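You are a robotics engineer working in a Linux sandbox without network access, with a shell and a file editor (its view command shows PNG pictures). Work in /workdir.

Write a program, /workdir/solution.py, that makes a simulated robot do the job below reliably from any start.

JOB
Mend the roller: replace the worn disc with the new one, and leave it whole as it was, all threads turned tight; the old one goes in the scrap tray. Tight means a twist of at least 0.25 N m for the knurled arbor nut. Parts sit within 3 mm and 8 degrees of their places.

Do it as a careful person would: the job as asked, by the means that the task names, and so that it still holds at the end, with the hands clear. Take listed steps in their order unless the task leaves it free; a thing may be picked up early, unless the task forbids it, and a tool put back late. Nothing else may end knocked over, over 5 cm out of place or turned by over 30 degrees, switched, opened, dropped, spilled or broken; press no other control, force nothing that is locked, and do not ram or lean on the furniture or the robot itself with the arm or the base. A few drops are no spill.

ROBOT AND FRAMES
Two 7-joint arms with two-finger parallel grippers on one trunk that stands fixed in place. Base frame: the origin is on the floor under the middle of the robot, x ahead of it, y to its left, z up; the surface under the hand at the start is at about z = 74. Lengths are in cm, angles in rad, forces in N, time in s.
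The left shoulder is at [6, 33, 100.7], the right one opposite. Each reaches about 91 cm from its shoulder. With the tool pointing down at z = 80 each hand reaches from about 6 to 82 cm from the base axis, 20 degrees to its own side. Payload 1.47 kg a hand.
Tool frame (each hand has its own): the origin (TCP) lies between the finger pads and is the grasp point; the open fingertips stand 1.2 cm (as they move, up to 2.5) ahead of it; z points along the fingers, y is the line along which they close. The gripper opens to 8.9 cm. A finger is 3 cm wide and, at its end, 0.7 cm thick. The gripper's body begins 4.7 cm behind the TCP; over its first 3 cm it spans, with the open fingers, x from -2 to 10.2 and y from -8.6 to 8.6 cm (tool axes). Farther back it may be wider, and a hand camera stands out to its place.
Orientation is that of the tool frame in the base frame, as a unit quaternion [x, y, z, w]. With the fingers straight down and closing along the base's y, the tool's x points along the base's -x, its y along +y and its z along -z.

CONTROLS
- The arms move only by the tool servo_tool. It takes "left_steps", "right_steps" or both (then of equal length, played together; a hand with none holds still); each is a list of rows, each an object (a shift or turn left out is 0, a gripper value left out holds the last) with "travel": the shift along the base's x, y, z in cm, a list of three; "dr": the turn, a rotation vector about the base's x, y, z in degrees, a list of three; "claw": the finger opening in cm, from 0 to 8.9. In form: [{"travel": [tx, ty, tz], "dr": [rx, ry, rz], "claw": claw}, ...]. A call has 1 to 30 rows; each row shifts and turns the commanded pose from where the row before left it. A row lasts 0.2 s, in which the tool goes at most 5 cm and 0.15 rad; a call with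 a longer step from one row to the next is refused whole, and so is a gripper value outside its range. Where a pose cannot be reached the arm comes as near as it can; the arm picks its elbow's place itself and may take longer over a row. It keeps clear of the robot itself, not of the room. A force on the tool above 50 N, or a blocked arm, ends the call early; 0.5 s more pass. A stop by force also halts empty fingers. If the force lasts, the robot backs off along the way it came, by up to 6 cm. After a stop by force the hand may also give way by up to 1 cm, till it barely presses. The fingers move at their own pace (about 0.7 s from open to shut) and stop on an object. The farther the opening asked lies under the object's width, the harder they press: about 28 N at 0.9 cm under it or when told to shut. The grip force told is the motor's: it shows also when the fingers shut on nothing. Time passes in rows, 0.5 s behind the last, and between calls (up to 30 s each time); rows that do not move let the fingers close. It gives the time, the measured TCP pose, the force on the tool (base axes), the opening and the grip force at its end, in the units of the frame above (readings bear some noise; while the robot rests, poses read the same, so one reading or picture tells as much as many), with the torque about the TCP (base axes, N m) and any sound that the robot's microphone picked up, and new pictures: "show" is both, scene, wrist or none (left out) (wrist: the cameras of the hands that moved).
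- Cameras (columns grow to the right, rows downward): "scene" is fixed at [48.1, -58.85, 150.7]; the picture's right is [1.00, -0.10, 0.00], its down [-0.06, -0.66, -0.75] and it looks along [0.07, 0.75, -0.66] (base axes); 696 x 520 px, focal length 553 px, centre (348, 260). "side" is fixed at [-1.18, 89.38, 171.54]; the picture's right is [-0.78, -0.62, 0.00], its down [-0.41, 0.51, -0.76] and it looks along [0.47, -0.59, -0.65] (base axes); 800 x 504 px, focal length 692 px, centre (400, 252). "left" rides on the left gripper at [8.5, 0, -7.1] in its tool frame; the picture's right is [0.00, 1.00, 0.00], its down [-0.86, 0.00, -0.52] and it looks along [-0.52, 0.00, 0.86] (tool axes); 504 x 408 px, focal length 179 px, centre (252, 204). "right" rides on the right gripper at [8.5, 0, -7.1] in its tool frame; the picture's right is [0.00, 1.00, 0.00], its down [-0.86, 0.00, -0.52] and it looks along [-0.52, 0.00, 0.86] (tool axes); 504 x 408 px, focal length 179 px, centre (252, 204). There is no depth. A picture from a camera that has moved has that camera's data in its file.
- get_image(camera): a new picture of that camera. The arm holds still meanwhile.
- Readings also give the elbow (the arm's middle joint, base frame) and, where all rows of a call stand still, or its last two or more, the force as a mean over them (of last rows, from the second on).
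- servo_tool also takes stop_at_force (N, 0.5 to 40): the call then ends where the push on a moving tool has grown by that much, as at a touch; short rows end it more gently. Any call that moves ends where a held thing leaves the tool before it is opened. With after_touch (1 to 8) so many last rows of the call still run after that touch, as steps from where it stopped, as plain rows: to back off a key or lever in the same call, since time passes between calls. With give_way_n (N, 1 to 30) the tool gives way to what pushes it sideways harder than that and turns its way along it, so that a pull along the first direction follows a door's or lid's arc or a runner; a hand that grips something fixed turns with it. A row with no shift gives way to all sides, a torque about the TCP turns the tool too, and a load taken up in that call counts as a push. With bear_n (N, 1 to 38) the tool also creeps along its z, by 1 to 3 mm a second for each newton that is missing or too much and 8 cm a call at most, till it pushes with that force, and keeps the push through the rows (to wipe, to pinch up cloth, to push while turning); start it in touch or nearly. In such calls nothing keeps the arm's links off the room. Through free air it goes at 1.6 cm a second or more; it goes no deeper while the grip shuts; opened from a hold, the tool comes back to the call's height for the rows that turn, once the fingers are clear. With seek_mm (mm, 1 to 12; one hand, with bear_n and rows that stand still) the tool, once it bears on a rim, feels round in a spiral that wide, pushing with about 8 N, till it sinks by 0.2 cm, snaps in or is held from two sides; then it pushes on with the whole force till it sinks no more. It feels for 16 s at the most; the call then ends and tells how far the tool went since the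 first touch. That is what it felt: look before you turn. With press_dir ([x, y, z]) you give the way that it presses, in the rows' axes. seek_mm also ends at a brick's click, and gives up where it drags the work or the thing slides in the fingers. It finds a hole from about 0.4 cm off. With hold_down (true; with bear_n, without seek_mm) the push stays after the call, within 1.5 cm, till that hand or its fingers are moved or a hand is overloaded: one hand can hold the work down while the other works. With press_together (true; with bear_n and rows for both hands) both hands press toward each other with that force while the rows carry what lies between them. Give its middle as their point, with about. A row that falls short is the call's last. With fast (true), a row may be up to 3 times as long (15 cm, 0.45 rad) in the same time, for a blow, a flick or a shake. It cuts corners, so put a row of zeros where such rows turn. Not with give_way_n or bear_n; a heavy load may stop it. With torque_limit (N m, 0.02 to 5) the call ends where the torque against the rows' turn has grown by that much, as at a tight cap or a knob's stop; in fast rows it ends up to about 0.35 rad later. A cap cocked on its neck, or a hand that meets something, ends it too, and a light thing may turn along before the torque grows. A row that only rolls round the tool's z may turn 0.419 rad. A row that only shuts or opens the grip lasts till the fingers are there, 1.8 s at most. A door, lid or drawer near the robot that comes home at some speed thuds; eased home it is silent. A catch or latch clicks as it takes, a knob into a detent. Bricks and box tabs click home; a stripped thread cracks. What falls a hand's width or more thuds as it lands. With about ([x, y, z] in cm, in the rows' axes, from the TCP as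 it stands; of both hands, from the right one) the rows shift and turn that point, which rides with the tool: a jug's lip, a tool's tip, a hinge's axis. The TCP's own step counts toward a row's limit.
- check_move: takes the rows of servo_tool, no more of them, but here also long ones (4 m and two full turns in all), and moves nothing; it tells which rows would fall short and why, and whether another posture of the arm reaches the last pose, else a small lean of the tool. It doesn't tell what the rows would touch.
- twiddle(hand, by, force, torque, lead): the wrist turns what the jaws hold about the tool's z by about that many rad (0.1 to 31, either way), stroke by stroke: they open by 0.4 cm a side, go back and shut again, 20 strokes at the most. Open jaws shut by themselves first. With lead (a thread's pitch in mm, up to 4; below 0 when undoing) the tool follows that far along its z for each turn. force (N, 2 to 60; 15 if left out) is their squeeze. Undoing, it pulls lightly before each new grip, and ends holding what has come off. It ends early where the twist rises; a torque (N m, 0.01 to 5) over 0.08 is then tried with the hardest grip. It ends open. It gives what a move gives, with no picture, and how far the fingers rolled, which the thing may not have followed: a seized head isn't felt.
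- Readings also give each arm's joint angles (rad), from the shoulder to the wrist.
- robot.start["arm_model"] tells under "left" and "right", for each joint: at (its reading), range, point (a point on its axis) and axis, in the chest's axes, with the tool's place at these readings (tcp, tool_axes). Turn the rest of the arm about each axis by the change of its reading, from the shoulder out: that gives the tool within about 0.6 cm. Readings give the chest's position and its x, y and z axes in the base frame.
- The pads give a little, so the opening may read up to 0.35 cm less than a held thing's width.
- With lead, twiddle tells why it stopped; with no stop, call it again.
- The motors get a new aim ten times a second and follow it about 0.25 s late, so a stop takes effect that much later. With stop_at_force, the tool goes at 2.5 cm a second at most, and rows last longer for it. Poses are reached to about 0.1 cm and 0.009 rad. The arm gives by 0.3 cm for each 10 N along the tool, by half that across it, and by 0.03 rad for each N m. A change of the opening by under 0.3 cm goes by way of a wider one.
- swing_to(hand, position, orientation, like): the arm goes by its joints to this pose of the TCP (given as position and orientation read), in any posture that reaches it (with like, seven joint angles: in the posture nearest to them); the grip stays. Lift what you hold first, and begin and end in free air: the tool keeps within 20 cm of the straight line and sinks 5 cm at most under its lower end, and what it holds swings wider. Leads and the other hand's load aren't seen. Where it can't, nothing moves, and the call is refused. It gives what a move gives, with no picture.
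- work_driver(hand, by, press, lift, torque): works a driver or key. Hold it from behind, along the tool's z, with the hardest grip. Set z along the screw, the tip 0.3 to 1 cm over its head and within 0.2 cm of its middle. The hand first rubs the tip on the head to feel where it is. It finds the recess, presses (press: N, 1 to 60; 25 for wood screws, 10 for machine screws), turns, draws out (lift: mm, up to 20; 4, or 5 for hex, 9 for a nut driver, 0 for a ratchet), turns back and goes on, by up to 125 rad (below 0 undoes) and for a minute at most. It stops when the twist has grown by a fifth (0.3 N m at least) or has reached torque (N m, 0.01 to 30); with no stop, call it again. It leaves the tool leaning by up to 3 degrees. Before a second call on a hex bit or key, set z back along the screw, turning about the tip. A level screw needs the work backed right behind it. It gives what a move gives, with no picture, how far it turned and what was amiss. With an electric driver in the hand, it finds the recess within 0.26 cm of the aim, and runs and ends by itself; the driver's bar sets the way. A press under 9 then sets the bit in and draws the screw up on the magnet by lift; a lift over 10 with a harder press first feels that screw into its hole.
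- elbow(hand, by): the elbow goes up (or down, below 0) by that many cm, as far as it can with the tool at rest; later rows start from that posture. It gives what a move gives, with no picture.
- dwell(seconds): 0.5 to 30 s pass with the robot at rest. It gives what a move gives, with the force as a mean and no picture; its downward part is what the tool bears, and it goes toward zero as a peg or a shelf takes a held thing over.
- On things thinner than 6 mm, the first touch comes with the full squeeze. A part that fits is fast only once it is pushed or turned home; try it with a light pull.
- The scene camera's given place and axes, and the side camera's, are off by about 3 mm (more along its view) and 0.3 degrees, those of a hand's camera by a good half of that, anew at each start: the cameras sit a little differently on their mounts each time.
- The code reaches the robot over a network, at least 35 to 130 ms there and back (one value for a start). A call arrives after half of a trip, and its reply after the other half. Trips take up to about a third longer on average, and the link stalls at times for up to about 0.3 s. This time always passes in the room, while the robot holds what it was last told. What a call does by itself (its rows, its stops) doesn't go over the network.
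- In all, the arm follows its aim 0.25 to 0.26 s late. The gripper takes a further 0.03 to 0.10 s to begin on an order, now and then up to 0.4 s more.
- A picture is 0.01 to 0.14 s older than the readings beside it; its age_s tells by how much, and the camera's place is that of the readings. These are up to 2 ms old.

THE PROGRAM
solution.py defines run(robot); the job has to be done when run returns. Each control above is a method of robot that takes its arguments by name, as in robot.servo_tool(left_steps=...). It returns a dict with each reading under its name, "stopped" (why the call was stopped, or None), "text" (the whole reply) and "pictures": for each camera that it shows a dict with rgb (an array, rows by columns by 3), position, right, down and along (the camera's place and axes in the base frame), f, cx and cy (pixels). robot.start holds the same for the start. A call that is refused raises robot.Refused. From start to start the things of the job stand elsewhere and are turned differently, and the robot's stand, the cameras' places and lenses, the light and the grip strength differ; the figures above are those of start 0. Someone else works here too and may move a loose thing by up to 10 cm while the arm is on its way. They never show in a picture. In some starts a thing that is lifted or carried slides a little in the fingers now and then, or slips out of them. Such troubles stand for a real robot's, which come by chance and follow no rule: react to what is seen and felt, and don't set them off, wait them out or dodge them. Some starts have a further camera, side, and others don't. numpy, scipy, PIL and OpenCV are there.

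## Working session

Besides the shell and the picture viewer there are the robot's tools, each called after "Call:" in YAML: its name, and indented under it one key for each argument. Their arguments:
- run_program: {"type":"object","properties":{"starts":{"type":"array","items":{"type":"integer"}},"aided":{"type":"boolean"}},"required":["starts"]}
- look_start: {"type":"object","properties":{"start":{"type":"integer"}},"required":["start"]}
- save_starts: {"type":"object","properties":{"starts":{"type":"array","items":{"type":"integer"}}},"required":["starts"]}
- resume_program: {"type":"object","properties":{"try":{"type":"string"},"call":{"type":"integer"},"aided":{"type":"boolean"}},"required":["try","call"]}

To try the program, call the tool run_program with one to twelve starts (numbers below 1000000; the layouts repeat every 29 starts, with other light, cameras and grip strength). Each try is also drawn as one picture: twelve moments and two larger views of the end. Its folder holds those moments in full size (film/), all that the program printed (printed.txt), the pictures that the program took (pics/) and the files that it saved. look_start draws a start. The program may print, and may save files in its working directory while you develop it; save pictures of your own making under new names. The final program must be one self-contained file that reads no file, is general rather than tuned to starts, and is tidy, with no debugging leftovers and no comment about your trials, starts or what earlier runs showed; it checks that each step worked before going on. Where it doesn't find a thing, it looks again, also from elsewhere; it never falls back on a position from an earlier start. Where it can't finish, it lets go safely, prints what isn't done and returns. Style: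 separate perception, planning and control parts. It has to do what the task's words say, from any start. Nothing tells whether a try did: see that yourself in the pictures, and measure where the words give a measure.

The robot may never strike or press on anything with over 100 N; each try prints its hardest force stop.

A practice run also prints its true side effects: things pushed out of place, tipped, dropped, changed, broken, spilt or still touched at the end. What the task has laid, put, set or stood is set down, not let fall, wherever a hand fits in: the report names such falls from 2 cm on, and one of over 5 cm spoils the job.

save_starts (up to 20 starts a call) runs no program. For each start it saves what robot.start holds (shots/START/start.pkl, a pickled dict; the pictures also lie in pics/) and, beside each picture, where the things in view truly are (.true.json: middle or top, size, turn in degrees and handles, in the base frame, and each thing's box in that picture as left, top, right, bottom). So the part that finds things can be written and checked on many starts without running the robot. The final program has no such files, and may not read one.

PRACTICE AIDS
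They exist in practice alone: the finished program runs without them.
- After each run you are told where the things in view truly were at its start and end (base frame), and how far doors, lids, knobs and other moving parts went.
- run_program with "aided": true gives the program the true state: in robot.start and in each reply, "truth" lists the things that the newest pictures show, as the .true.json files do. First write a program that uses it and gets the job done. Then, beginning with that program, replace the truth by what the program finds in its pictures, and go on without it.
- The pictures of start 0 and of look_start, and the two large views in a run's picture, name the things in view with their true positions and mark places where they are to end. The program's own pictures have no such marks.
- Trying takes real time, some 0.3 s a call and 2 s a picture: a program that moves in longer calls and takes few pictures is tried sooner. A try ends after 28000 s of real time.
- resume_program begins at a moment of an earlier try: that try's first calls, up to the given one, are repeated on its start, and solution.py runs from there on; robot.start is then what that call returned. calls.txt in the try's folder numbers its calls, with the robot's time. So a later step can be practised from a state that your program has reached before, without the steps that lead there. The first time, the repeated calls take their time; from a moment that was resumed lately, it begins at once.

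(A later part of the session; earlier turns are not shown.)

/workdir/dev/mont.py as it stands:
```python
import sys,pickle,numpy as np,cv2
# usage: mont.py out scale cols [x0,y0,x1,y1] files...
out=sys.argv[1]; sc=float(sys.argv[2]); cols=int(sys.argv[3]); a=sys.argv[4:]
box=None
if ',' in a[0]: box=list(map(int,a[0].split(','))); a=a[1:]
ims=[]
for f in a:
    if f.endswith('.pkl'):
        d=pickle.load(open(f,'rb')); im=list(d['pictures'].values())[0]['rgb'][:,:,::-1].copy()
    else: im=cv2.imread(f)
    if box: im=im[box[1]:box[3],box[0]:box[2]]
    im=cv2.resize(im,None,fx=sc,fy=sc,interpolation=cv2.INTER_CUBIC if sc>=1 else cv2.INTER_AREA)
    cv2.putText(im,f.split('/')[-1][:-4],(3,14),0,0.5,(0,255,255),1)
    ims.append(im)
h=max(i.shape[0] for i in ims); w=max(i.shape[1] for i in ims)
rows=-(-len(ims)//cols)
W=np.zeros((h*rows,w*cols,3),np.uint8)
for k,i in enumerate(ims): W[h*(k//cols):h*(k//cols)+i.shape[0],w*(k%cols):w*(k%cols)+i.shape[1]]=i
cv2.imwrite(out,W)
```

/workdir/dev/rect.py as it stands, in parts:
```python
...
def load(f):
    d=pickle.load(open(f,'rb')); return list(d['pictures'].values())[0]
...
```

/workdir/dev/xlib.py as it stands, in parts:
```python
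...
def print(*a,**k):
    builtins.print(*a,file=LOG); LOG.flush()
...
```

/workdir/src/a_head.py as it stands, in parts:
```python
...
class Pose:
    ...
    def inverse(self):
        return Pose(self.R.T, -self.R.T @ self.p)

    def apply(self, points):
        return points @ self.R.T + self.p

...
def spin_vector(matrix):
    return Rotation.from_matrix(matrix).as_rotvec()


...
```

```bash
cd /workdir; tail -22 runs/010_start0/log.txt | cut -c1-420; echo; head -30 runs/008_start0/log.txt | cut -c1-300; cat runs/007_start23/log.txt | cut -c1-500
```

```text
   truth knurled arbor nut [45.0, 8.1, 75.0] 8.0 0
go t 419.2 p [45.0, 8.07, 80.06] e [ -0.    -0.   137.69] F [-0.1, -0.1, 0.1] T [-0.01, -0.03, -0.02] gap 5.24 gf 0.1 stop 
   truth knurled arbor nut [45.0, 8.1, 75.0] 8.0 0
go t 420.2 p [44.99, 8.07, 80.07] e [ -0.    -0.   137.91] F [0.8, 0.4, 0.3] T [-0.03, 0.02, -0.01] gap 5.24 gf 0.1 stop 
go t 423.0 p [45.02, 8.08, 76.9] e [ -0.    -0.   137.91] F [0.4, -0.7, -0.4] T [0.0, -0.03, -0.03] gap 5.24 gf 0.1 stop 
claw t 424.5 p [45.01, 8.09, 76.89] e [ -0.    -0.   137.91] F [-0.1, -0.8, -0.6] T [0.0, -0.01, 0.01] gap 3.98 gf 27.7 stop 
   truth knurled arbor nut [45.0, 8.1, 75.0] 8.0 0
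go t 426.9 p [44.99, 8.15, 98.04] e [  0.15  -0.   137.91] F [0.9, -0.1, -1.2] T [-0.02, 0.04, 0.01] gap 3.98 gf 28.4 stop 
go t 429.4 p [61.33, 13.02, 97.97] e [ -0.32  -0.   159.96] F [-0.9, 0.3, -1.3] T [0.0, 0.01, 0.0] gap 3.97 gf 27.3 stop 
   truth knurled arbor nut [61.3, 13.0, 96.1] 27.0 0
nutseat t 436.2 p [61.45, 13.01, 95.08] e [  0.32  -0.   159.85] F [-0.1, 0.2, -2.0] T [0.01, 0.02, -0.02] gap 3.97 gf 27.3 stop 
nutseat t 437.4 p [61.48, 13.01, 94.98] e [  0.32  -0.16 159.85] F [1.0, -0.3, -0.1] T [0.05, -0.02, 0.0] gap 3.97 gf 26.6 stop stopped in row 3 (left hand): the force on the tool changed by as much as was asked; the c
   truth knurled arbor nut [61.5, 13.0, 93.0] 26.0 0
twiddle t 501.7 p [61.5, 13.0, 94.49] e [  0.12   0.   -20.98] F [0.3, 0.1, -0.4] T [0.01, -0.02, 0.01] gap 6.01 gf 0.0 stop 
      fingers rolled: 18.85 | strokes: 7
   truth knurled arbor nut [61.5, 13.0, 92.5] 25.0 0
twiddle t 562.7 p [61.53, 13.01, 94.11] e [ -0.58  -0.23 -21.43] F [-0.1, -0.2, -0.9] T [0.0, -0.04, -0.03] gap 6.01 gf 0.1 stop 
      fingers rolled: 15.708 | strokes: 6
   truth knurled arbor nut [61.5, 13.0, 92.1] -156.0 0
twiddle t 596.6 p [61.49, 13.02, 94.05] e [ -0.43   0.43 132.2 ] F [-0.3, 0.2, -0.1] T [0.0, -0.04, 0.0] gap 5.97 gf 0.2 stop the twist at the wrist rose to the torque asked for
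      fingers rolled: 3.316 | strokes: 4 | stopped: the twist at the wrist rose to the torque asked for
   truth knurled arbor nut [61.5, 13.0, 92.0] 25.0 0

go t 3.0 p [50.06, 19.99, 108.05] e [-0.13 -0.13 90.08] F [0.4, 0.4, 0.3] T [0.01, -0.01, -0.03] gap 8.87 gf 0.1 stop 
go t 5.5 p [61.4, 12.92, 105.04] e [ -0.    -0.32 159.85] F [0.2, -1.0, -0.6] T [0.03, -0.02, 0.0] gap 5.21 gf 0.0 stop 
go t 6.9 p [61.47, 13.0, 97.1] e [ -0.    -0.32 159.85] F [0.4, -0.7, 0.8] T [0.0, 0.0, 0.02] gap 5.21 gf 0.1 stop 
go t 8.3 p [61.52, 12.98, 93.88] e [  0.16  -0.16 159.85] F [0.3, -0.3, -0.8] T [-0.01, 0.0, -0.01] gap 5.21 gf 0.1 stop 
twiddle t 19.2 p [61.52, 13.0, 93.95] e [ -0.69   0.46 -27.91] F [-0.9, -0.7, 1.0] T [-0.02, -0.01, 0.01] gap 5.77 gf 0.0 stop 
      fingers rolled: -3.002 | strokes: 2
   truth knurled arbor nut [61.5, 13.0, 92.1] 80.0 0
go t 24.3 p [61.51, 13.05, 94.08] e [ -0.16   0.32 159.85] F [0.4, -0.1, 0.1] T [-0.01, -0.01, -0.02] gap 5.77 gf 0.0 stop 
go t 28.6 p [61.46, 12.93, 93.98] e [ 0.23 -0.12 19.58] F [0.2, 0.5, -0.3] T [0.01, 0.0, -0.02] gap 5.77 gf 0.0 stop 
claw t 29.6 p [61.47, 13.0, 93.94] e [ 0.23 -0.12 19.58] F [0.1, 1.0, -0.1] T [0.07, 0.01, -0.06] gap 3.94 gf 16.0 stop 
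undo t 33.0 p [61.5, 13.01, 94.09] e [  0.    -0.36 -59.9 ] F [-0.4, -0.2, 0.3] T [0.13, -0.15, -0.05] gap 3.94 gf 15.8 stop 
   truth knurled arbor nut [61.5, 13.0, 92.2] 1.0 0
pull t 34.6 p [61.5, 13.01, 94.09] e [  0.    -0.36 -60.1 ] F [-1.4, -0.1, 0.4] T [-0.16, 0.16, -0.06] gap 3.94 gf 15.5 stop stopped in row 4 (left hand): the force on the tool changed by as much as was asked; the c
claw t 35.6 p [61.5, 13.01, 94.1] e [  0.    -0.36 -60.1 ] F [0.7, 0.0, 0.1] T [-0.02, 0.0, 0.0] gap 5.22 gf 0.0 stop 
back t 39.0 p [61.53, 13.08, 94.12] e [ 0.12 -0.35 19.45] F [0.8, -0.6, -0.1] T [0.01, 0.03, 0.01] gap 5.22 gf 0.0 stop 
go t 39.8 p [61.51, 12.97, 94.1] e [ 0.23  0.23 19.7 ] F [0.7, -0.2, -0.5] T [0.04, 0.0, -0.04] gap 5.22 gf 0.1 stop 
go t 40.6 p [61.5, 12.97, 94.1] e [ 0.12  0.23 19.81] F [-0.1, -0.5, 0.3] T [0.02, 0.04, 0.04] gap 5.22 gf 0.0 stop 
claw t 41.7 p [61.5, 12.99, 94.1] e [ 0.12  0.46 19.81] F [1.5, 0.9, 0.9] T [0.19, 0.04, -0.03] gap 3.99 gf 16.3 stop 
undo t 45.1 p [61.48, 13.02, 94.26] e [  0.12   0.   -60.  ] F [-0.6, 0.2, -0.2] T [-0.04, 0.01, -0.03] gap 3.99 gf 16.6 stop 
   truth knurled arbor nut [61.5, 13.0, 92.3] -79.0 0
pull t 47.2 p [61.48, 13.02, 94.26] e [  0.12   0.   -60.1 ] F [-0.3, -0.2, -1.5] T [0.05, 0.0, 0.03] gap 3.99 gf 16.5 stop stopped in row 7 (left hand): the force on the tool changed by as much as was asked; the c
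claw t 48.2 p [61.48, 13.02, 94.27] e [  0.12   0.   -60.1 ] F [0.2, -0.2, -0.4] T [0.0, 0.05, 0.01] gap 5.17 gf 0.0 stop 
back t 51.6 p [61.48, 13.02, 94.25] e [ 0.12  0.23 19.58] F [0.3, -0.7, -1.3] T [-0.04, -0.02, -0.02] gap 5.17 gf 0.0 stop 
go t 52.4 p [61.48, 13.03, 94.24] e [ 0.12  0.12 19.92] F [0.1, 0.2, 0.2] T [0.0, 0.01, 0.02] gap 5.17 gf 0.1 stop 
go t 53.2 p [61.48, 13.02, 94.24] e [ 0.12  0.12 19.92] F [0.5, -0.4, 0.4] T [0.02, 0.03, 0.0] gap 5.17 gf 0.0 stop 
claw t 54.3 p [61.49, 13.0, 94.25] e [ 0.12  0.12 19.81] F [0.2, 0.2, 0.0] T [-0.01, -0.01, 0.02] gap 3.92 gf 15.4 stop 
undo t 57.7 p [61.48, 13.01, 94.37] e [  0.   0. -60.] F [0.8, -0.3, 0.3] T [0.01, 0.0, -0.05] gap 3.92 gf 15.4 stop 
   truth knurled arbor nut [61.5, 13.0, 92.5] -159.0 0
pull t 59.5 p [61.48, 13.01, 94.37] e [  0.    0.  -59.9] F [0.4, -0.6, 0.2] T [0.0, 0.03, 0.04] gap 3.92 gf 15.6 stop stopped in row 5 (left hand): the force on the tool changed by as much as was asked; the c
claw t 60.5 p [61.48, 13.01, 94.39] e [  0.    0.  -59.9] F [0.8, -0.2, -0.9] T [0.0, -0.01, 0.0] gap 5.18 gf 0.1 stop 
[0.908, -0.403, -0.281, 1.712, -0.112, 1.817, -2.52]
go t 3.0 p [49.97, 20.06, 108.07] e [ 0.13 -0.25 90.  ] F [0.3, 0.6, 0.0] T [0.0, 0.03, 0.02] gap 8.9 gf 0.1 stop 
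t: 3.0
left_position: [49.97, 20.06, 108.07]
left_orientation: [0.707, -0.707, -0.001, -0.002]
left_force: [0.3, 0.6, 0.0]
left_ft_torque: [0.0, 0.03, 0.02]
left_finger_gap: 8.9
left_gripper_force: 0.1
left_joint angles: [0.62, -0.075, -0.316, 1.794, -0.026, 1.417, -1.264]
left_elbow: [9.16, 32.64, 130.51]
right_position: [37.53, -11.17, 121.04]
right_orientation: [0.0, 1.0, 0.0, 0.0]
right_force: [0.5, 0.7, -0.2]
right_ft_torque: [0.0, -0.02, 0.0]
right_finger_gap: 8.9
right_gripper_force: 0.0
right_joint angles: [0.815, -0.211, -0.169, 1.55, -0.037, 1.799, -2.501]
right_elbow: [5.85, -34.6, 130.43]
left joints allow a turn about the tool's z of: [1.745, -4.189]
chest position: [0.0, -0.01, 100.71]
chest axes: [[1.0, 0.0, 0.0], [0.0, 1.0, 0.0], [0.0, 0.0, 1.0]]
go t 5.6 p [54.97, 17.97, 104.98] e [ 3.3000e-01 -1.6000e-01  1.6309e+02] F [-0.8, -0.9, 0.6] T [-0.01, 0.01, -0.01] gap 8.9 gf 0.1 stop 
t: 5.6
left_position: [54.97, 17.97, 104.98]
left_orientation: [0.989, -0.147, -0.002, -0.001]
left_force: [-0.8, -0.9, 0.6]
left_ft_torque: [-0.01, 0.01, -0.01]
left_finger_gap: 8.9
left_gripper_force: 0.1
left_joint angles: [0.588, 0.122, -0.311, 1.663, 0.037, 1.367, -0.023]
left_elbow: [14.14, 29.27, 129.2]
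right_position: [37.52, -11.17, 121.04]
right_orientation: [0.0, 1.0, 0.0, 0.0]
right_force: [0.0, -0.8, 0.3]
right_ft_torque: [0.0, -0.03, 0.02]
right_finger_gap: 8.9
right_gripper_force: 0.1
right_joint angles: [0.815, -0.211, -0.169, 1.55, -0.037, 1.799, -2.501]
right_elbow: [5.85, -34.6, 130.43]
left joints allow a turn about the tool's z of: [2.967, -3.142]
chest position: [0.0, -0.01, 100.71]
chest axes: [[1.0, 0.0, 0.0], [0.0, 1.0, 0.0], [0.0, 0.0, 1.0]]
90 {'stopped': None, 'text': 'every row is in reach', 'every row is in reach': '', 'truth': [{'name': 'disc', 'centre': [71.5, 13.0, 79.3], 'size': [10.0, 10.0, 2.2], 'yaw': -90.0, 'tilt': 0, 'foot_top_z': [78.2, 80.4]}, {'name': 'disc', 'centre': [71.5, 13.0, 82.5], 'size': [10.0, 10.0, 2.2], 'yaw': -90.0, 'tilt': 0, 'foot_top_z': [81.4, 83.6]}, {'name': 'disc', 'centre': [69.0, 29.9, 75.1], 'size': [10.0, 10.0, 2.2], 'yaw': 24.0, 'tilt': 0, 'foot_top_z': [74.0, 76.2]}, {'name': 'disc', 'centre
94 {'stopped': None, 'text': 'every row is in reach', 'every row is in reach': '', 'truth': [{'name': 'disc', 'centre': [71.5, 13.0, 79.3], 'size': [10.0, 10.0, 2.2], 'yaw': -90.0, 'tilt': 0, 'foot_top_z': [78.2, 80.4]}, {'name': 'disc', 'centre': [71.5, 13.0, 82.5], 'size': [10.0, 10.0, 2.2], 'yaw': -90.0, 'tilt': 0, 'foot_top_z': [81.4, 83.6]}, {'name': 'disc', 'centre': [69.0, 29.9, 75.1], 'size': [10.0, 10.0, 2.2], 'yaw': 24.0, 'tilt': 0, 'foot_top_z': [74.0, 76.2]}, {'name': 'disc', 'centre
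96 {'stopped': None, 'text': 'every row is in reach', 'every row is in reach': '', 'truth': [{'name': 'disc', 'centre': [71.5, 13.0, 79.3], 'size': [10.0, 10.0, 2.2], 'yaw': -90.0, 'tilt': 0, 'foot_top_z': [78.2, 80.4]}, {'name': 'disc', 'centre': [71.5, 13.0, 82.5], 'size': [10.0, 10.0, 2.2], 'yaw': -90.0, 'tilt': 0, 'foot_top_z': [81.4, 83.6]}, {'name': 'disc', 'centre': [69.0, 29.9, 75.1], 'size': [10.0, 10.0, 2.2], 'yaw': 24.0, 'tilt': 0, 'foot_top_z': [74.0, 76.2]}, {'name': 'disc', 'centre
97 {'stopped': None, 'text': 'every row is in reach', 'every row is in reach': '', 'truth': [{'name': 'disc', 'centre': [71.5, 13.0, 79.3], 'size': [10.0, 10.0, 2.2], 'yaw': -90.0, 'tilt': 0, 'foot_top_z': [78.2, 80.4]}, {'name': 'disc', 'centre': [71.5, 13.0, 82.5], 'size': [10.0, 10.0, 2.2], 'yaw': -90.0, 'tilt': 0, 'foot_top_z': [81.4, 83.6]}, {'name': 'disc', 'centre': [69.0, 29.9, 75.1], 'size': [10.0, 10.0, 2.2], 'yaw': 24.0, 'tilt': 0, 'foot_top_z': [74.0, 76.2]}, {'name': 'disc', 'centre
98 {'stopped': None, 'text': 'every row is in reach', 'every row is in reach': '', 'truth': [{'name': 'disc', 'centre': [71.5, 13.0, 79.3], 'size': [10.0, 10.0, 2.2], 'yaw': -90.0, 'tilt': 0, 'foot_top_z': [78.2, 80.4]}, {'name': 'disc', 'centre': [71.5, 13.0, 82.5], 'size': [10.0, 10.0, 2.2], 'yaw': -90.0, 'tilt': 0, 'foot_top_z': [81.4, 83.6]}, {'name': 'disc', 'centre': [69.0, 29.9, 75.1], 'size': [10.0, 10.0, 2.2], 'yaw': 24.0, 'tilt': 0, 'foot_top_z': [74.0, 76.2]}, {'name': 'disc', 'centre
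99 {'stopped': None, 'text': 'every row is in reach', 'every row is in reach': '', 'truth': [{'name': 'disc', 'centre': [71.5, 13.0, 79.3], 'size': [10.0, 10.0, 2.2], 'yaw': -90.0, 'tilt': 0, 'foot_top_z': [78.2, 80.4]}, {'name': 'disc', 'centre': [71.5, 13.0, 82.5], 'size': [10.0, 10.0, 2.2], 'yaw': -90.0, 'tilt': 0, 'foot_top_z': [81.4, 83.6]}, {'name': 'disc', 'centre': [69.0, 29.9, 75.1], 'size': [10.0, 10.0, 2.2], 'yaw': 24.0, 'tilt': 0, 'foot_top_z': [74.0, 76.2]}, {'name': 'disc', 'centre
100 {'stopped': None, 'text': 'left hand would fall short: row 1 (row 1: the arm is stretched; short by 0.7 cm and 0.0 rad; no clear posture reaches the last pose from here; it does with the tool turned by [-0.07, -0.244, 0.0] rad about the base axes)', 'left hand would fall short': 'row 1 (row 1: the arm is stretched; short by 0.7 cm and 0.0 rad; no clear posture reaches the last pose from here; it does with the tool turned by [-0.07, -0.244, 0.0] rad about the base axes)', 'truth': [{'name': '
102 {'stopped': None, 'text': 'left hand would fall short: row 1 (row 1: the arm is stretched; short by 1.6 cm and 0.0 rad; no clear posture reaches the last pose from here; it does with the tool turned by [-0.07, -0.244, 0.0] rad about the base axes)', 'left hand would fall short': 'row 1 (row 1: the arm is stretched; short by 1.6 cm and 0.0 rad; no clear posture reaches the last pose from here; it does with the tool turned by [-0.07, -0.244, 0.0] rad about the base axes)', 'truth': [{'name': '
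go t 7.9 p [65.8, 14.58, 98.92] e [ 3.3000e-01 -1.6000e-01  1.6298e+02] F [1.4, 0.0, 0.2] T [-0.01, -0.01, -0.01] gap 8.9 gf 0.0 stop 
   truth [('disc', [71.5, 13.0, 79.3], [10.0, 10.0, 2.2], -90.0, 0), ('disc', [71.5, 13.0, 82.5], [10.0, 10.0, 2.2], -90.0, 0), ('disc', [69.0, 29.9, 75.1], [10.0, 10.0, 2.2], 24.0, 0), ('disc', [71.5, 13.0, 88.9], [10.0, 10.0, 2.2], -90.0, 0), ('roller flange', [71.5, 13.0, 90.5], [5.4, 5.4, 1.0], -90.0, 0), ('knurled arbor nut', [71.5, 13.0, 92.0], [4.0, 3.8, 2.0], -90.0, 0), ('worn disc', [71.5, 13.0, 85.7], [10.0, 10.0, 2.2], -90.0, 0), ('leaflet', [91.4, 41.8, 87.3], [42.0, 19.3, 26.5], -92
go t 10.0 p [71.5, 13.0, 96.93] e [ 1.6000e-01 -0.0000e+00  1.6286e+02] F [-0.5, -0.4, -0.5] T [0.05, 0.0, -0.02] gap 8.9 gf 0.1 stop 
t: 10.0
left_position: [71.5, 13.0, 96.93]
left_orientation: [0.989, -0.149, -0.001, 0.0]
left_force: [-0.5, -0.4, -0.5]
left_ft_torque: [0.05, 0.0, -0.02]
left_finger_gap: 8.9
left_gripper_force: 0.1
left_joint angles: [0.393, 0.949, -0.284, 0.628, 0.229, 1.585, -0.07]
left_elbow: [31.32, 24.34, 113.72]
right_position: [37.52, -11.18, 121.04]
right_orientation: [0.0, 1.0, 0.0, 0.0]
right_force: [-0.6, 0.0, 0.1]
right_ft_torque: [0.01, -0.02, -0.01]
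right_finger_gap: 8.9
right_gripper_force: 0.1
right_joint angles: [0.815, -0.211, -0.169, 1.552, -0.037, 1.798, -2.501]
right_elbow: [5.85, -34.6, 130.43]
left joints allow a turn about the tool's z of: [3.142, -3.142]
chest position: [0.0, -0.01, 100.71]
chest axes: [[1.0, 0.0, 0.0], [0.0, 1.0, 0.0], [0.0, 0.0, 1.0]]
   truth [('disc', [71.5, 13.0, 79.3], [10.0, 10.0, 2.2], -90.0, 0), ('disc', [71.5, 13.0, 82.5], [10.0, 10.0, 2.2], -90.0, 0), ('disc', [69.0, 29.9, 75.1], [10.0, 10.0, 2.2], 24.0, 0), ('disc', [71.5, 13.0, 88.9], [10.0, 10.0, 2.2], -90.0, 0), ('roller flange', [71.5, 13.0, 90.5], [5.4, 5.4, 1.0], -90.0, 0), ('knurled arbor nut', [71.5, 13.0, 92.0], [4.0, 3.8, 2.0], -90.0, 0), ('worn disc', [71.5, 13.0, 85.7], [10.0, 10.0, 2.2], -90.0, 0), ('leaflet', [91.4, 41.8, 87.3], [42.0, 19.3, 26.5], -92
go t 11.0 p [71.56, 12.95, 97.92] e [ 1.6000e-01 -1.6000e-01  1.6298e+02] F [0.6, -0.6, -0.8] T [0.0, 0.0, -0.01] gap 8.9 gf 0.0 stop 
[0.368, 1.007, -0.274, 0.489, 0.23, 1.662, -0.056]
go t 12.6 p [71.33, 13.01, 98.9] e [-1.6000e-01 -1.6000e-01  1.6298e+02] F [0.1, -0.2, 0.0] T [0.01, 0.0, 0.01] gap 8.9 gf 0.0 stop 
[0.307, 1.042, -0.049, 0.384, 0.042, 1.714, -0.009]
go t 13.4 p [71.32, 13.01, 98.87] e [-0.0000e+00 -1.6000e-01  1.6298e+02] F [-0.3, -0.2, -0.6] T [-0.02, -0.02, 0.03] gap 8.9 gf 0.1 stop 
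      left hand out of reach, approached as far as the arm can: row 1 (row 1: the arm is stretched; short by 1.1 cm and 0.0 rad)
t: 13.4
left_position: [71.32, 13.01, 98.87]
left_orientation: [0.989, -0.148, 0.0, -0.001]
left_force: [-0.3, -0.2, -0.6]
left_ft_torque: [-0.02, -0.02, 0.03]
left_finger_gap: 8.9
left_gripper_force: 0.1
left_joint angles: [0.307, 1.042, -0.049, 0.386, 0.042, 1.714, -0.009]
left_elbow: [32.89, 25.02, 111.0]
left hand out of reach, approached as far as the arm can: row 1 (row 1: the arm is stretched; short by 1.1 cm and 0.0 rad)
right_position: [37.53, -11.17, 121.04]
right_orientation: [0.0, 1.0, 0.0, 0.0]
right_force: [0.7, -0.5, -0.2]
right_ft_torque: [-0.01, -0.02, 0.01]
right_finger_gap: 8.9
right_gripper_force: 0.1
right_joint angles: [0.815, -0.211, -0.169, 1.55, -0.037, 1.799, -2.501]
right_elbow: [5.85, -34.6, 130.43]
left joints allow a turn about the tool's z of: [3.142, -3.142]
chest position: [0.0, -0.01, 100.71]
chest axes: [[1.0, 0.0, 0.0], [0.0, 1.0, 0.0], [0.0, 0.0, 1.0]]
go t 14.5 p [71.42, 13.11, 95.94] e [ 1.6000e-01 -1.6000e-01  1.6298e+02] F [0.1, -0.7, 0.1] T [0.0, -0.03, 0.04] gap 8.9 gf 0.2 stop 
[0.278, 0.897, 0.044, 0.733, -0.035, 1.513, 0.01]
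   truth [('disc', [71.5, 13.0, 79.3], [10.0, 10.0, 2.2], -90.0, 0), ('disc', [71.5, 13.0, 82.5], [10.0, 10.0, 2.2], -90.0, 0), ('disc', [69.0, 29.9, 75.1], [10.0, 10.0, 2.2], 24.0, 0), ('disc', [71.5, 13.0, 88.9], [10.0, 10.0, 2.2], -90.0, 0), ('roller flange', [71.5, 13.0, 90.5], [5.4, 5.4, 1.0], -90.0, 0), ('knurled arbor nut', [71.5, 13.0, 92.0], [4.0, 3.8, 2.0], -90.0, 0), ('worn disc', [71.5, 13.0, 85.7], [10.0, 10.0, 2.2], -90.0, 0), ('leaflet', [91.4, 41.8, 87.3], [42.0, 19.3, 26.5], -92
```

```bash
cd /workdir; python3 dev/kin.py | tail -30; python3 dev/mont.py /tmp/z.png 0.6 3 shots/12/pics/*scene.png shots/16/pics/*scene.png shots/23/pics/*scene.png shots/1/pics/*scene.png shots/5/pics/*scene.png shots/26/pics/*scene.png
```

```text
[(77, np.float64(72.5)), (80, np.float64(72.4)), (84, np.float64(72.0)), (90, np.float64(71.0)), (94, np.float64(69.9)), (96, np.float64(69.3)), (98, np.float64(68.6)), (100, np.float64(67.9)), (105, np.float64(65.6)), (110, np.float64(62.9))]
0 roller  59.0  72.1  new  44.8  82.5  tray  68.5  55.8  leaflet [0. 0.]
1 roller  60.7  85.9  new  53.7 101.4  tray  72.4  76.2  leaflet [0. 0.]
2 roller  59.0  72.1  new  56.3  85.9  tray  67.4  62.0  leaflet [0. 0.]
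3 roller  75.3  45.9  new  65.4  57.4  tray  98.6  62.0  leaflet [0. 0.]
4 roller  46.6  72.2  new  42.3  85.6  tray  51.7  52.0  leaflet [0. 0.]
5 roller  59.0  72.1  new  36.3  69.9  tray  72.2  60.3  leaflet [0. 0.]
6 roller  56.3  65.0  new  49.7  83.3  tray  82.3  69.8  leaflet [0. 0.]
7 roller  56.3  65.0  new  52.9  78.6  tray  79.9  71.1  leaflet [0. 0.]
8 roller  67.6  48.2  new  56.7  34.7  tray  93.2  60.6  leaflet [0. 0.]
9 roller  67.6  48.2  new  49.5  48.6  tray  80.3  36.5  leaflet [0. 0.]
10 roller  50.7  79.2  new  35.5  81.5  tray  58.5  60.0  leaflet [0. 0.]
11 roller  49.7  64.7  new  50.5  85.4  tray  69.1  61.7  leaflet [0. 0.]
12 roller  65.5  73.1  new  62.7  86.5  tray  85.8  70.4  leaflet [0. 0.]
13 roller  56.3  65.0  new  54.2  88.2  tray  65.4  51.1  leaflet [0. 0.]
14 roller  75.3  45.9  new  57.0  54.9  tray  90.7  44.1  leaflet [0. 0.]
15 roller  60.6  52.4  new  42.1  46.0  tray  77.8  42.5  leaflet [0. 0.]
16 roller  65.5  73.1  new  63.6  86.4  tray  82.5  68.7  leaflet [0. 0.]
17 roller  46.6  72.2  new  55.4  86.7  tray  62.8  66.5  leaflet [0. 0.]
18 roller  59.0  72.1  new  42.5  76.5  tray  68.3  55.7  leaflet [0. 0.]
19 roller  56.4  78.8  new  66.0  96.8  tray  58.5  58.7  leaflet [0. 0.]
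20 roller  65.5  73.1  new  65.2  85.9  tray  80.1  70.9  leaflet [0. 0.]
21 roller  74.7  51.7  new  55.5  52.6  tray 101.8  67.6  leaflet [0. 0.]
22 roller  78.4  50.9  new  72.5  59.7  tray  95.6  53.0  leaflet [0. 0.]
23 roller  68.5  80.0  new  63.1  89.0  tray  70.0  60.8  leaflet [0. 0.]
24 roller  46.6  72.2  new  54.8  96.4  tray  50.4  52.3  leaflet [0. 0.]
25 roller  50.7  79.2  new  54.9  93.0  tray  54.8  55.7  leaflet [0. 0.]
26 roller  59.0  72.1  new  61.1  89.1  tray  71.6  56.6  leaflet [0. 0.]
27 roller  74.7  57.8  new  61.6  65.7  tray  92.8  52.5  leaflet [0. 0.]
28 roller  56.3  65.0  new  40.5  79.4  tray  77.9  68.6  leaflet [0. 0.]
```

View /tmp/z.png

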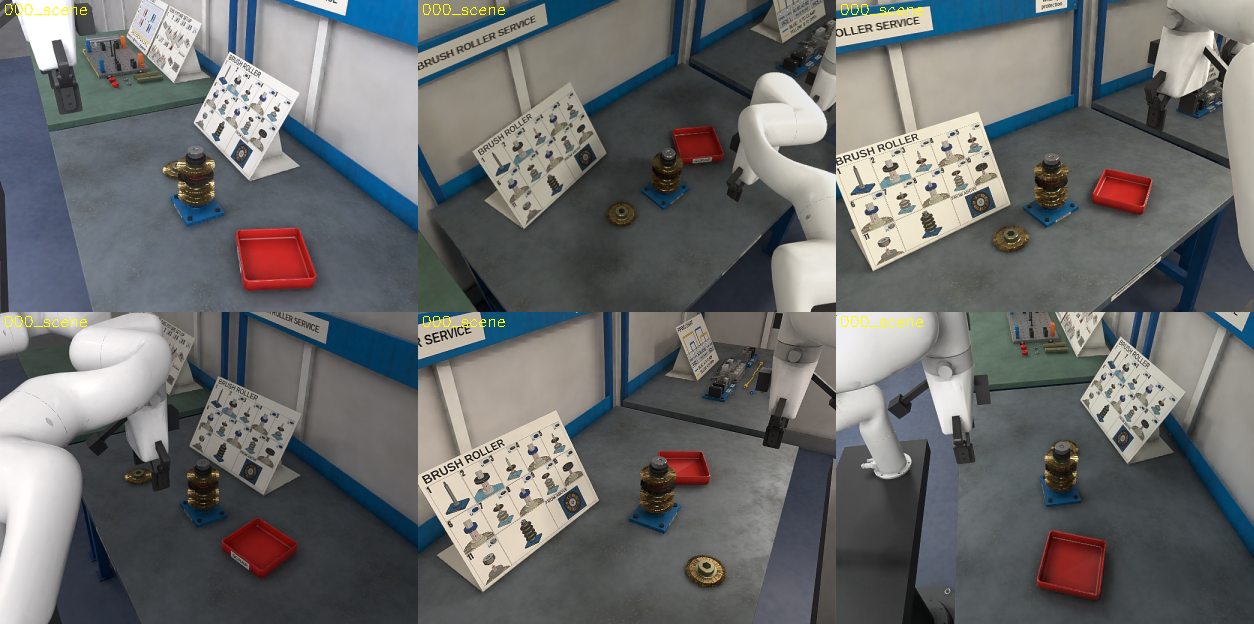

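```bash
cd /workdir; python3 - <<'EOF'
exec(open('src/a_head.py').read())
import pickle,glob
np.set_printoptions(suppress=True,precision=3,linewidth=200)
R=[]
for f in sorted(glob.glob('runs/0*/*.pkl')):
    d=pickle.load(open(f,'rb'))
    if 'left' not in d['pictures']: continue
    p=d['pictures']['left']
    tool=Pose(Rotation.from_quat(d['pose'][1]).as_matrix(),d['pose'][0])
    cam=Pose(np.column_stack([p['right'],p['down'],p['along']]),p['position'])
    e=tool.inverse()@cam
    nom=np.array([[0,1,0],[-.8563,0,-.5165],[-.5165,0,.8563]]).T
    R.append([*e.p,*np.degrees(spin_vector(e.R@nom.T)), *(cam.p-tool.apply(np.array([8.5,0,-7.1])))])
    if '008' in f or '007' in f: print(f[5:],np.array(R[-1]))
R=np.array(R); print(R.mean(0),R.std(0))
R=[]
for s in range(69):
    d=pickle.load(open(f'shots/{s}/start.pkl','rb'))
    for h in ('left','right'):
        p=d['pictures'][h]; tool=Pose(Rotation.from_quat(d[h+'_orientation']).as_matrix(),np.array(d[h+'_position']))
        cam=Pose(np.column_stack([p['right'],p['down'],p['along']]),p['position']); e=tool.inverse()@cam
        m=d['arm_model'][h]
        R.append([*e.p,*np.degrees(spin_vector(e.R@nom.T)),*(tool.p-m['tcp']-d['chest position'])])
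R=np.array(R); print(R.mean(0),R.std(0))
EOF
```

```text
007_start23/c0.pkl [ 8.524 -0.046 -7.096 -0.07  -0.033  0.045  0.036  0.036 -0.004]
007_start23/c1.pkl [ 8.499 -0.048 -7.087  0.007 -0.094 -0.046  0.013  0.046 -0.013]
008_start0/bare0.pkl [ 8.509  0.128 -7.087  0.049 -0.031 -0.039 -0.035 -0.123 -0.013]
008_start0/bare1.pkl [ 8.498  0.077 -7.153 -0.032  0.01   0.01  -0.029 -0.072  0.053]
008_start0/disc_above.pkl [ 8.491  0.031 -7.056 -0.055 -0.031 -0.169 -0.019 -0.026 -0.044]
008_start0/disc_grip.pkl [ 8.516  0.042 -7.067  0.058 -0.022 -0.104  0.    -0.045 -0.033]
008_start0/disc_lift.pkl [ 8.525  0.039 -7.067  0.029 -0.024 -0.115  0.01  -0.045 -0.033]
008_start0/disc_table.pkl [ 8.518  0.066 -7.06   0.021 -0.083 -0.125 -0.006 -0.068 -0.04 ]
008_start0/flange_above.pkl [ 8.48   0.048 -6.96   0.029 -0.078 -0.164 -0.036 -0.038 -0.14 ]
008_start0/flange_grip.pkl [ 8.541  0.024 -7.046 -0.076 -0.052 -0.123  0.031 -0.036 -0.054]
008_start0/flange_lift.pkl [ 8.509  0.033 -7.103 -0.044  0.031 -0.139 -0.003 -0.034  0.003]
008_start0/flange_table.pkl [ 8.531  0.058 -7.07  -0.078 -0.085 -0.052  0.009 -0.064 -0.03 ]
008_start0/n0.pkl [ 8.526 -0.045 -7.089  0.002 -0.067 -0.115 -0.044 -0.027 -0.011]
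008_start0/n1.pkl [ 8.487 -0.067 -7.054 -0.076 -0.064 -0.02  -0.051 -0.045 -0.046]
008_start0/n2.pkl [ 8.464 -0.036 -7.062 -0.019 -0.012 -0.034 -0.013 -0.049 -0.038]
008_start0/n3.pkl [ 8.471 -0.052 -7.08  -0.004 -0.053 -0.212 -0.03  -0.051 -0.02 ]
008_start0/n4.pkl [ 8.446 -0.014 -7.077  0.083 -0.    -0.032  0.014 -0.053 -0.023]
008_start0/n5.pkl [ 8.491 -0.071 -7.057 -0.025 -0.067 -0.108 -0.057 -0.043 -0.043]
008_start0/n6.pkl [ 8.47  -0.049 -7.06   0.023 -0.007 -0.092 -0.027 -0.051 -0.04 ]
008_start0/n7.pkl [ 8.499 -0.052 -7.061  0.05  -0.019 -0.041 -0.044 -0.027 -0.039]
008_start0/n8.pkl [ 8.467 -0.056 -7.028 -0.021 -0.099 -0.086 -0.033 -0.056 -0.072]
008_start0/new_above.pkl [ 8.471  0.015 -7.016 -0.05  -0.045 -0.18  -0.032 -0.003 -0.084]
008_start0/new_grip.pkl [ 8.491  0.065 -7.057 -0.04  -0.068 -0.056 -0.001 -0.066 -0.043]
008_start0/nut_lift.pkl [ 8.496  0.067 -7.077  0.01  -0.044 -0.161 -0.027 -0.062 -0.023]
008_start0/nut_table.pkl [ 8.518  0.063 -7.08   0.022 -0.132 -0.063 -0.005 -0.065 -0.02 ]
008_start0/over.pkl [ 8.493  0.072 -7.12   0.041 -0.017 -0.026 -0.031 -0.066  0.02 ]
008_start0/spacer_above.pkl [ 8.488  0.069 -7.027 -0.009 -0.028 -0.035 -0.035 -0.061 -0.073]
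008_start0/spacer_grip.pkl [ 8.502  0.05  -7.06  -0.015 -0.059 -0.135 -0.016 -0.048 -0.04 ]
008_start0/spacer_lift.pkl [ 8.489  0.044 -7.07  -0.004 -0.057 -0.146 -0.026 -0.038 -0.03 ]
008_start0/spacer_table.pkl [ 8.534  0.081 -7.11  -0.012 -0.016 -0.116  0.004 -0.088  0.01 ]
008_start0/worn_above.pkl [ 8.504  0.133 -7.097  0.008  0.029 -0.009 -0.041 -0.127 -0.003]
008_start0/worn_grip.pkl [ 8.526  0.047 -7.07  -0.035  0.008 -0.114  0.009 -0.054 -0.03 ]
008_start0/worn_lift.pkl [ 8.49   0.043 -7.067  0.028 -0.038 -0.131 -0.024 -0.038 -0.033]
008_start0/worn_table.pkl [ 8.526  0.048 -7.082 -0.009 -0.067 -0.044 -0.011 -0.053 -0.018]
[ 8.505  0.019 -7.067  0.006 -0.035 -0.068 -0.024 -0.053 -0.034] [0.029 0.061 0.029 0.054 0.088 0.091 0.025 0.031 0.03 ]
[ 8.499  0.005 -7.008  0.006 -0.045 -0.014  0.001  0.006 -0.002] [0.064 0.07  0.067 0.053 0.046 0.06  0.014 0.018 0.016]
```

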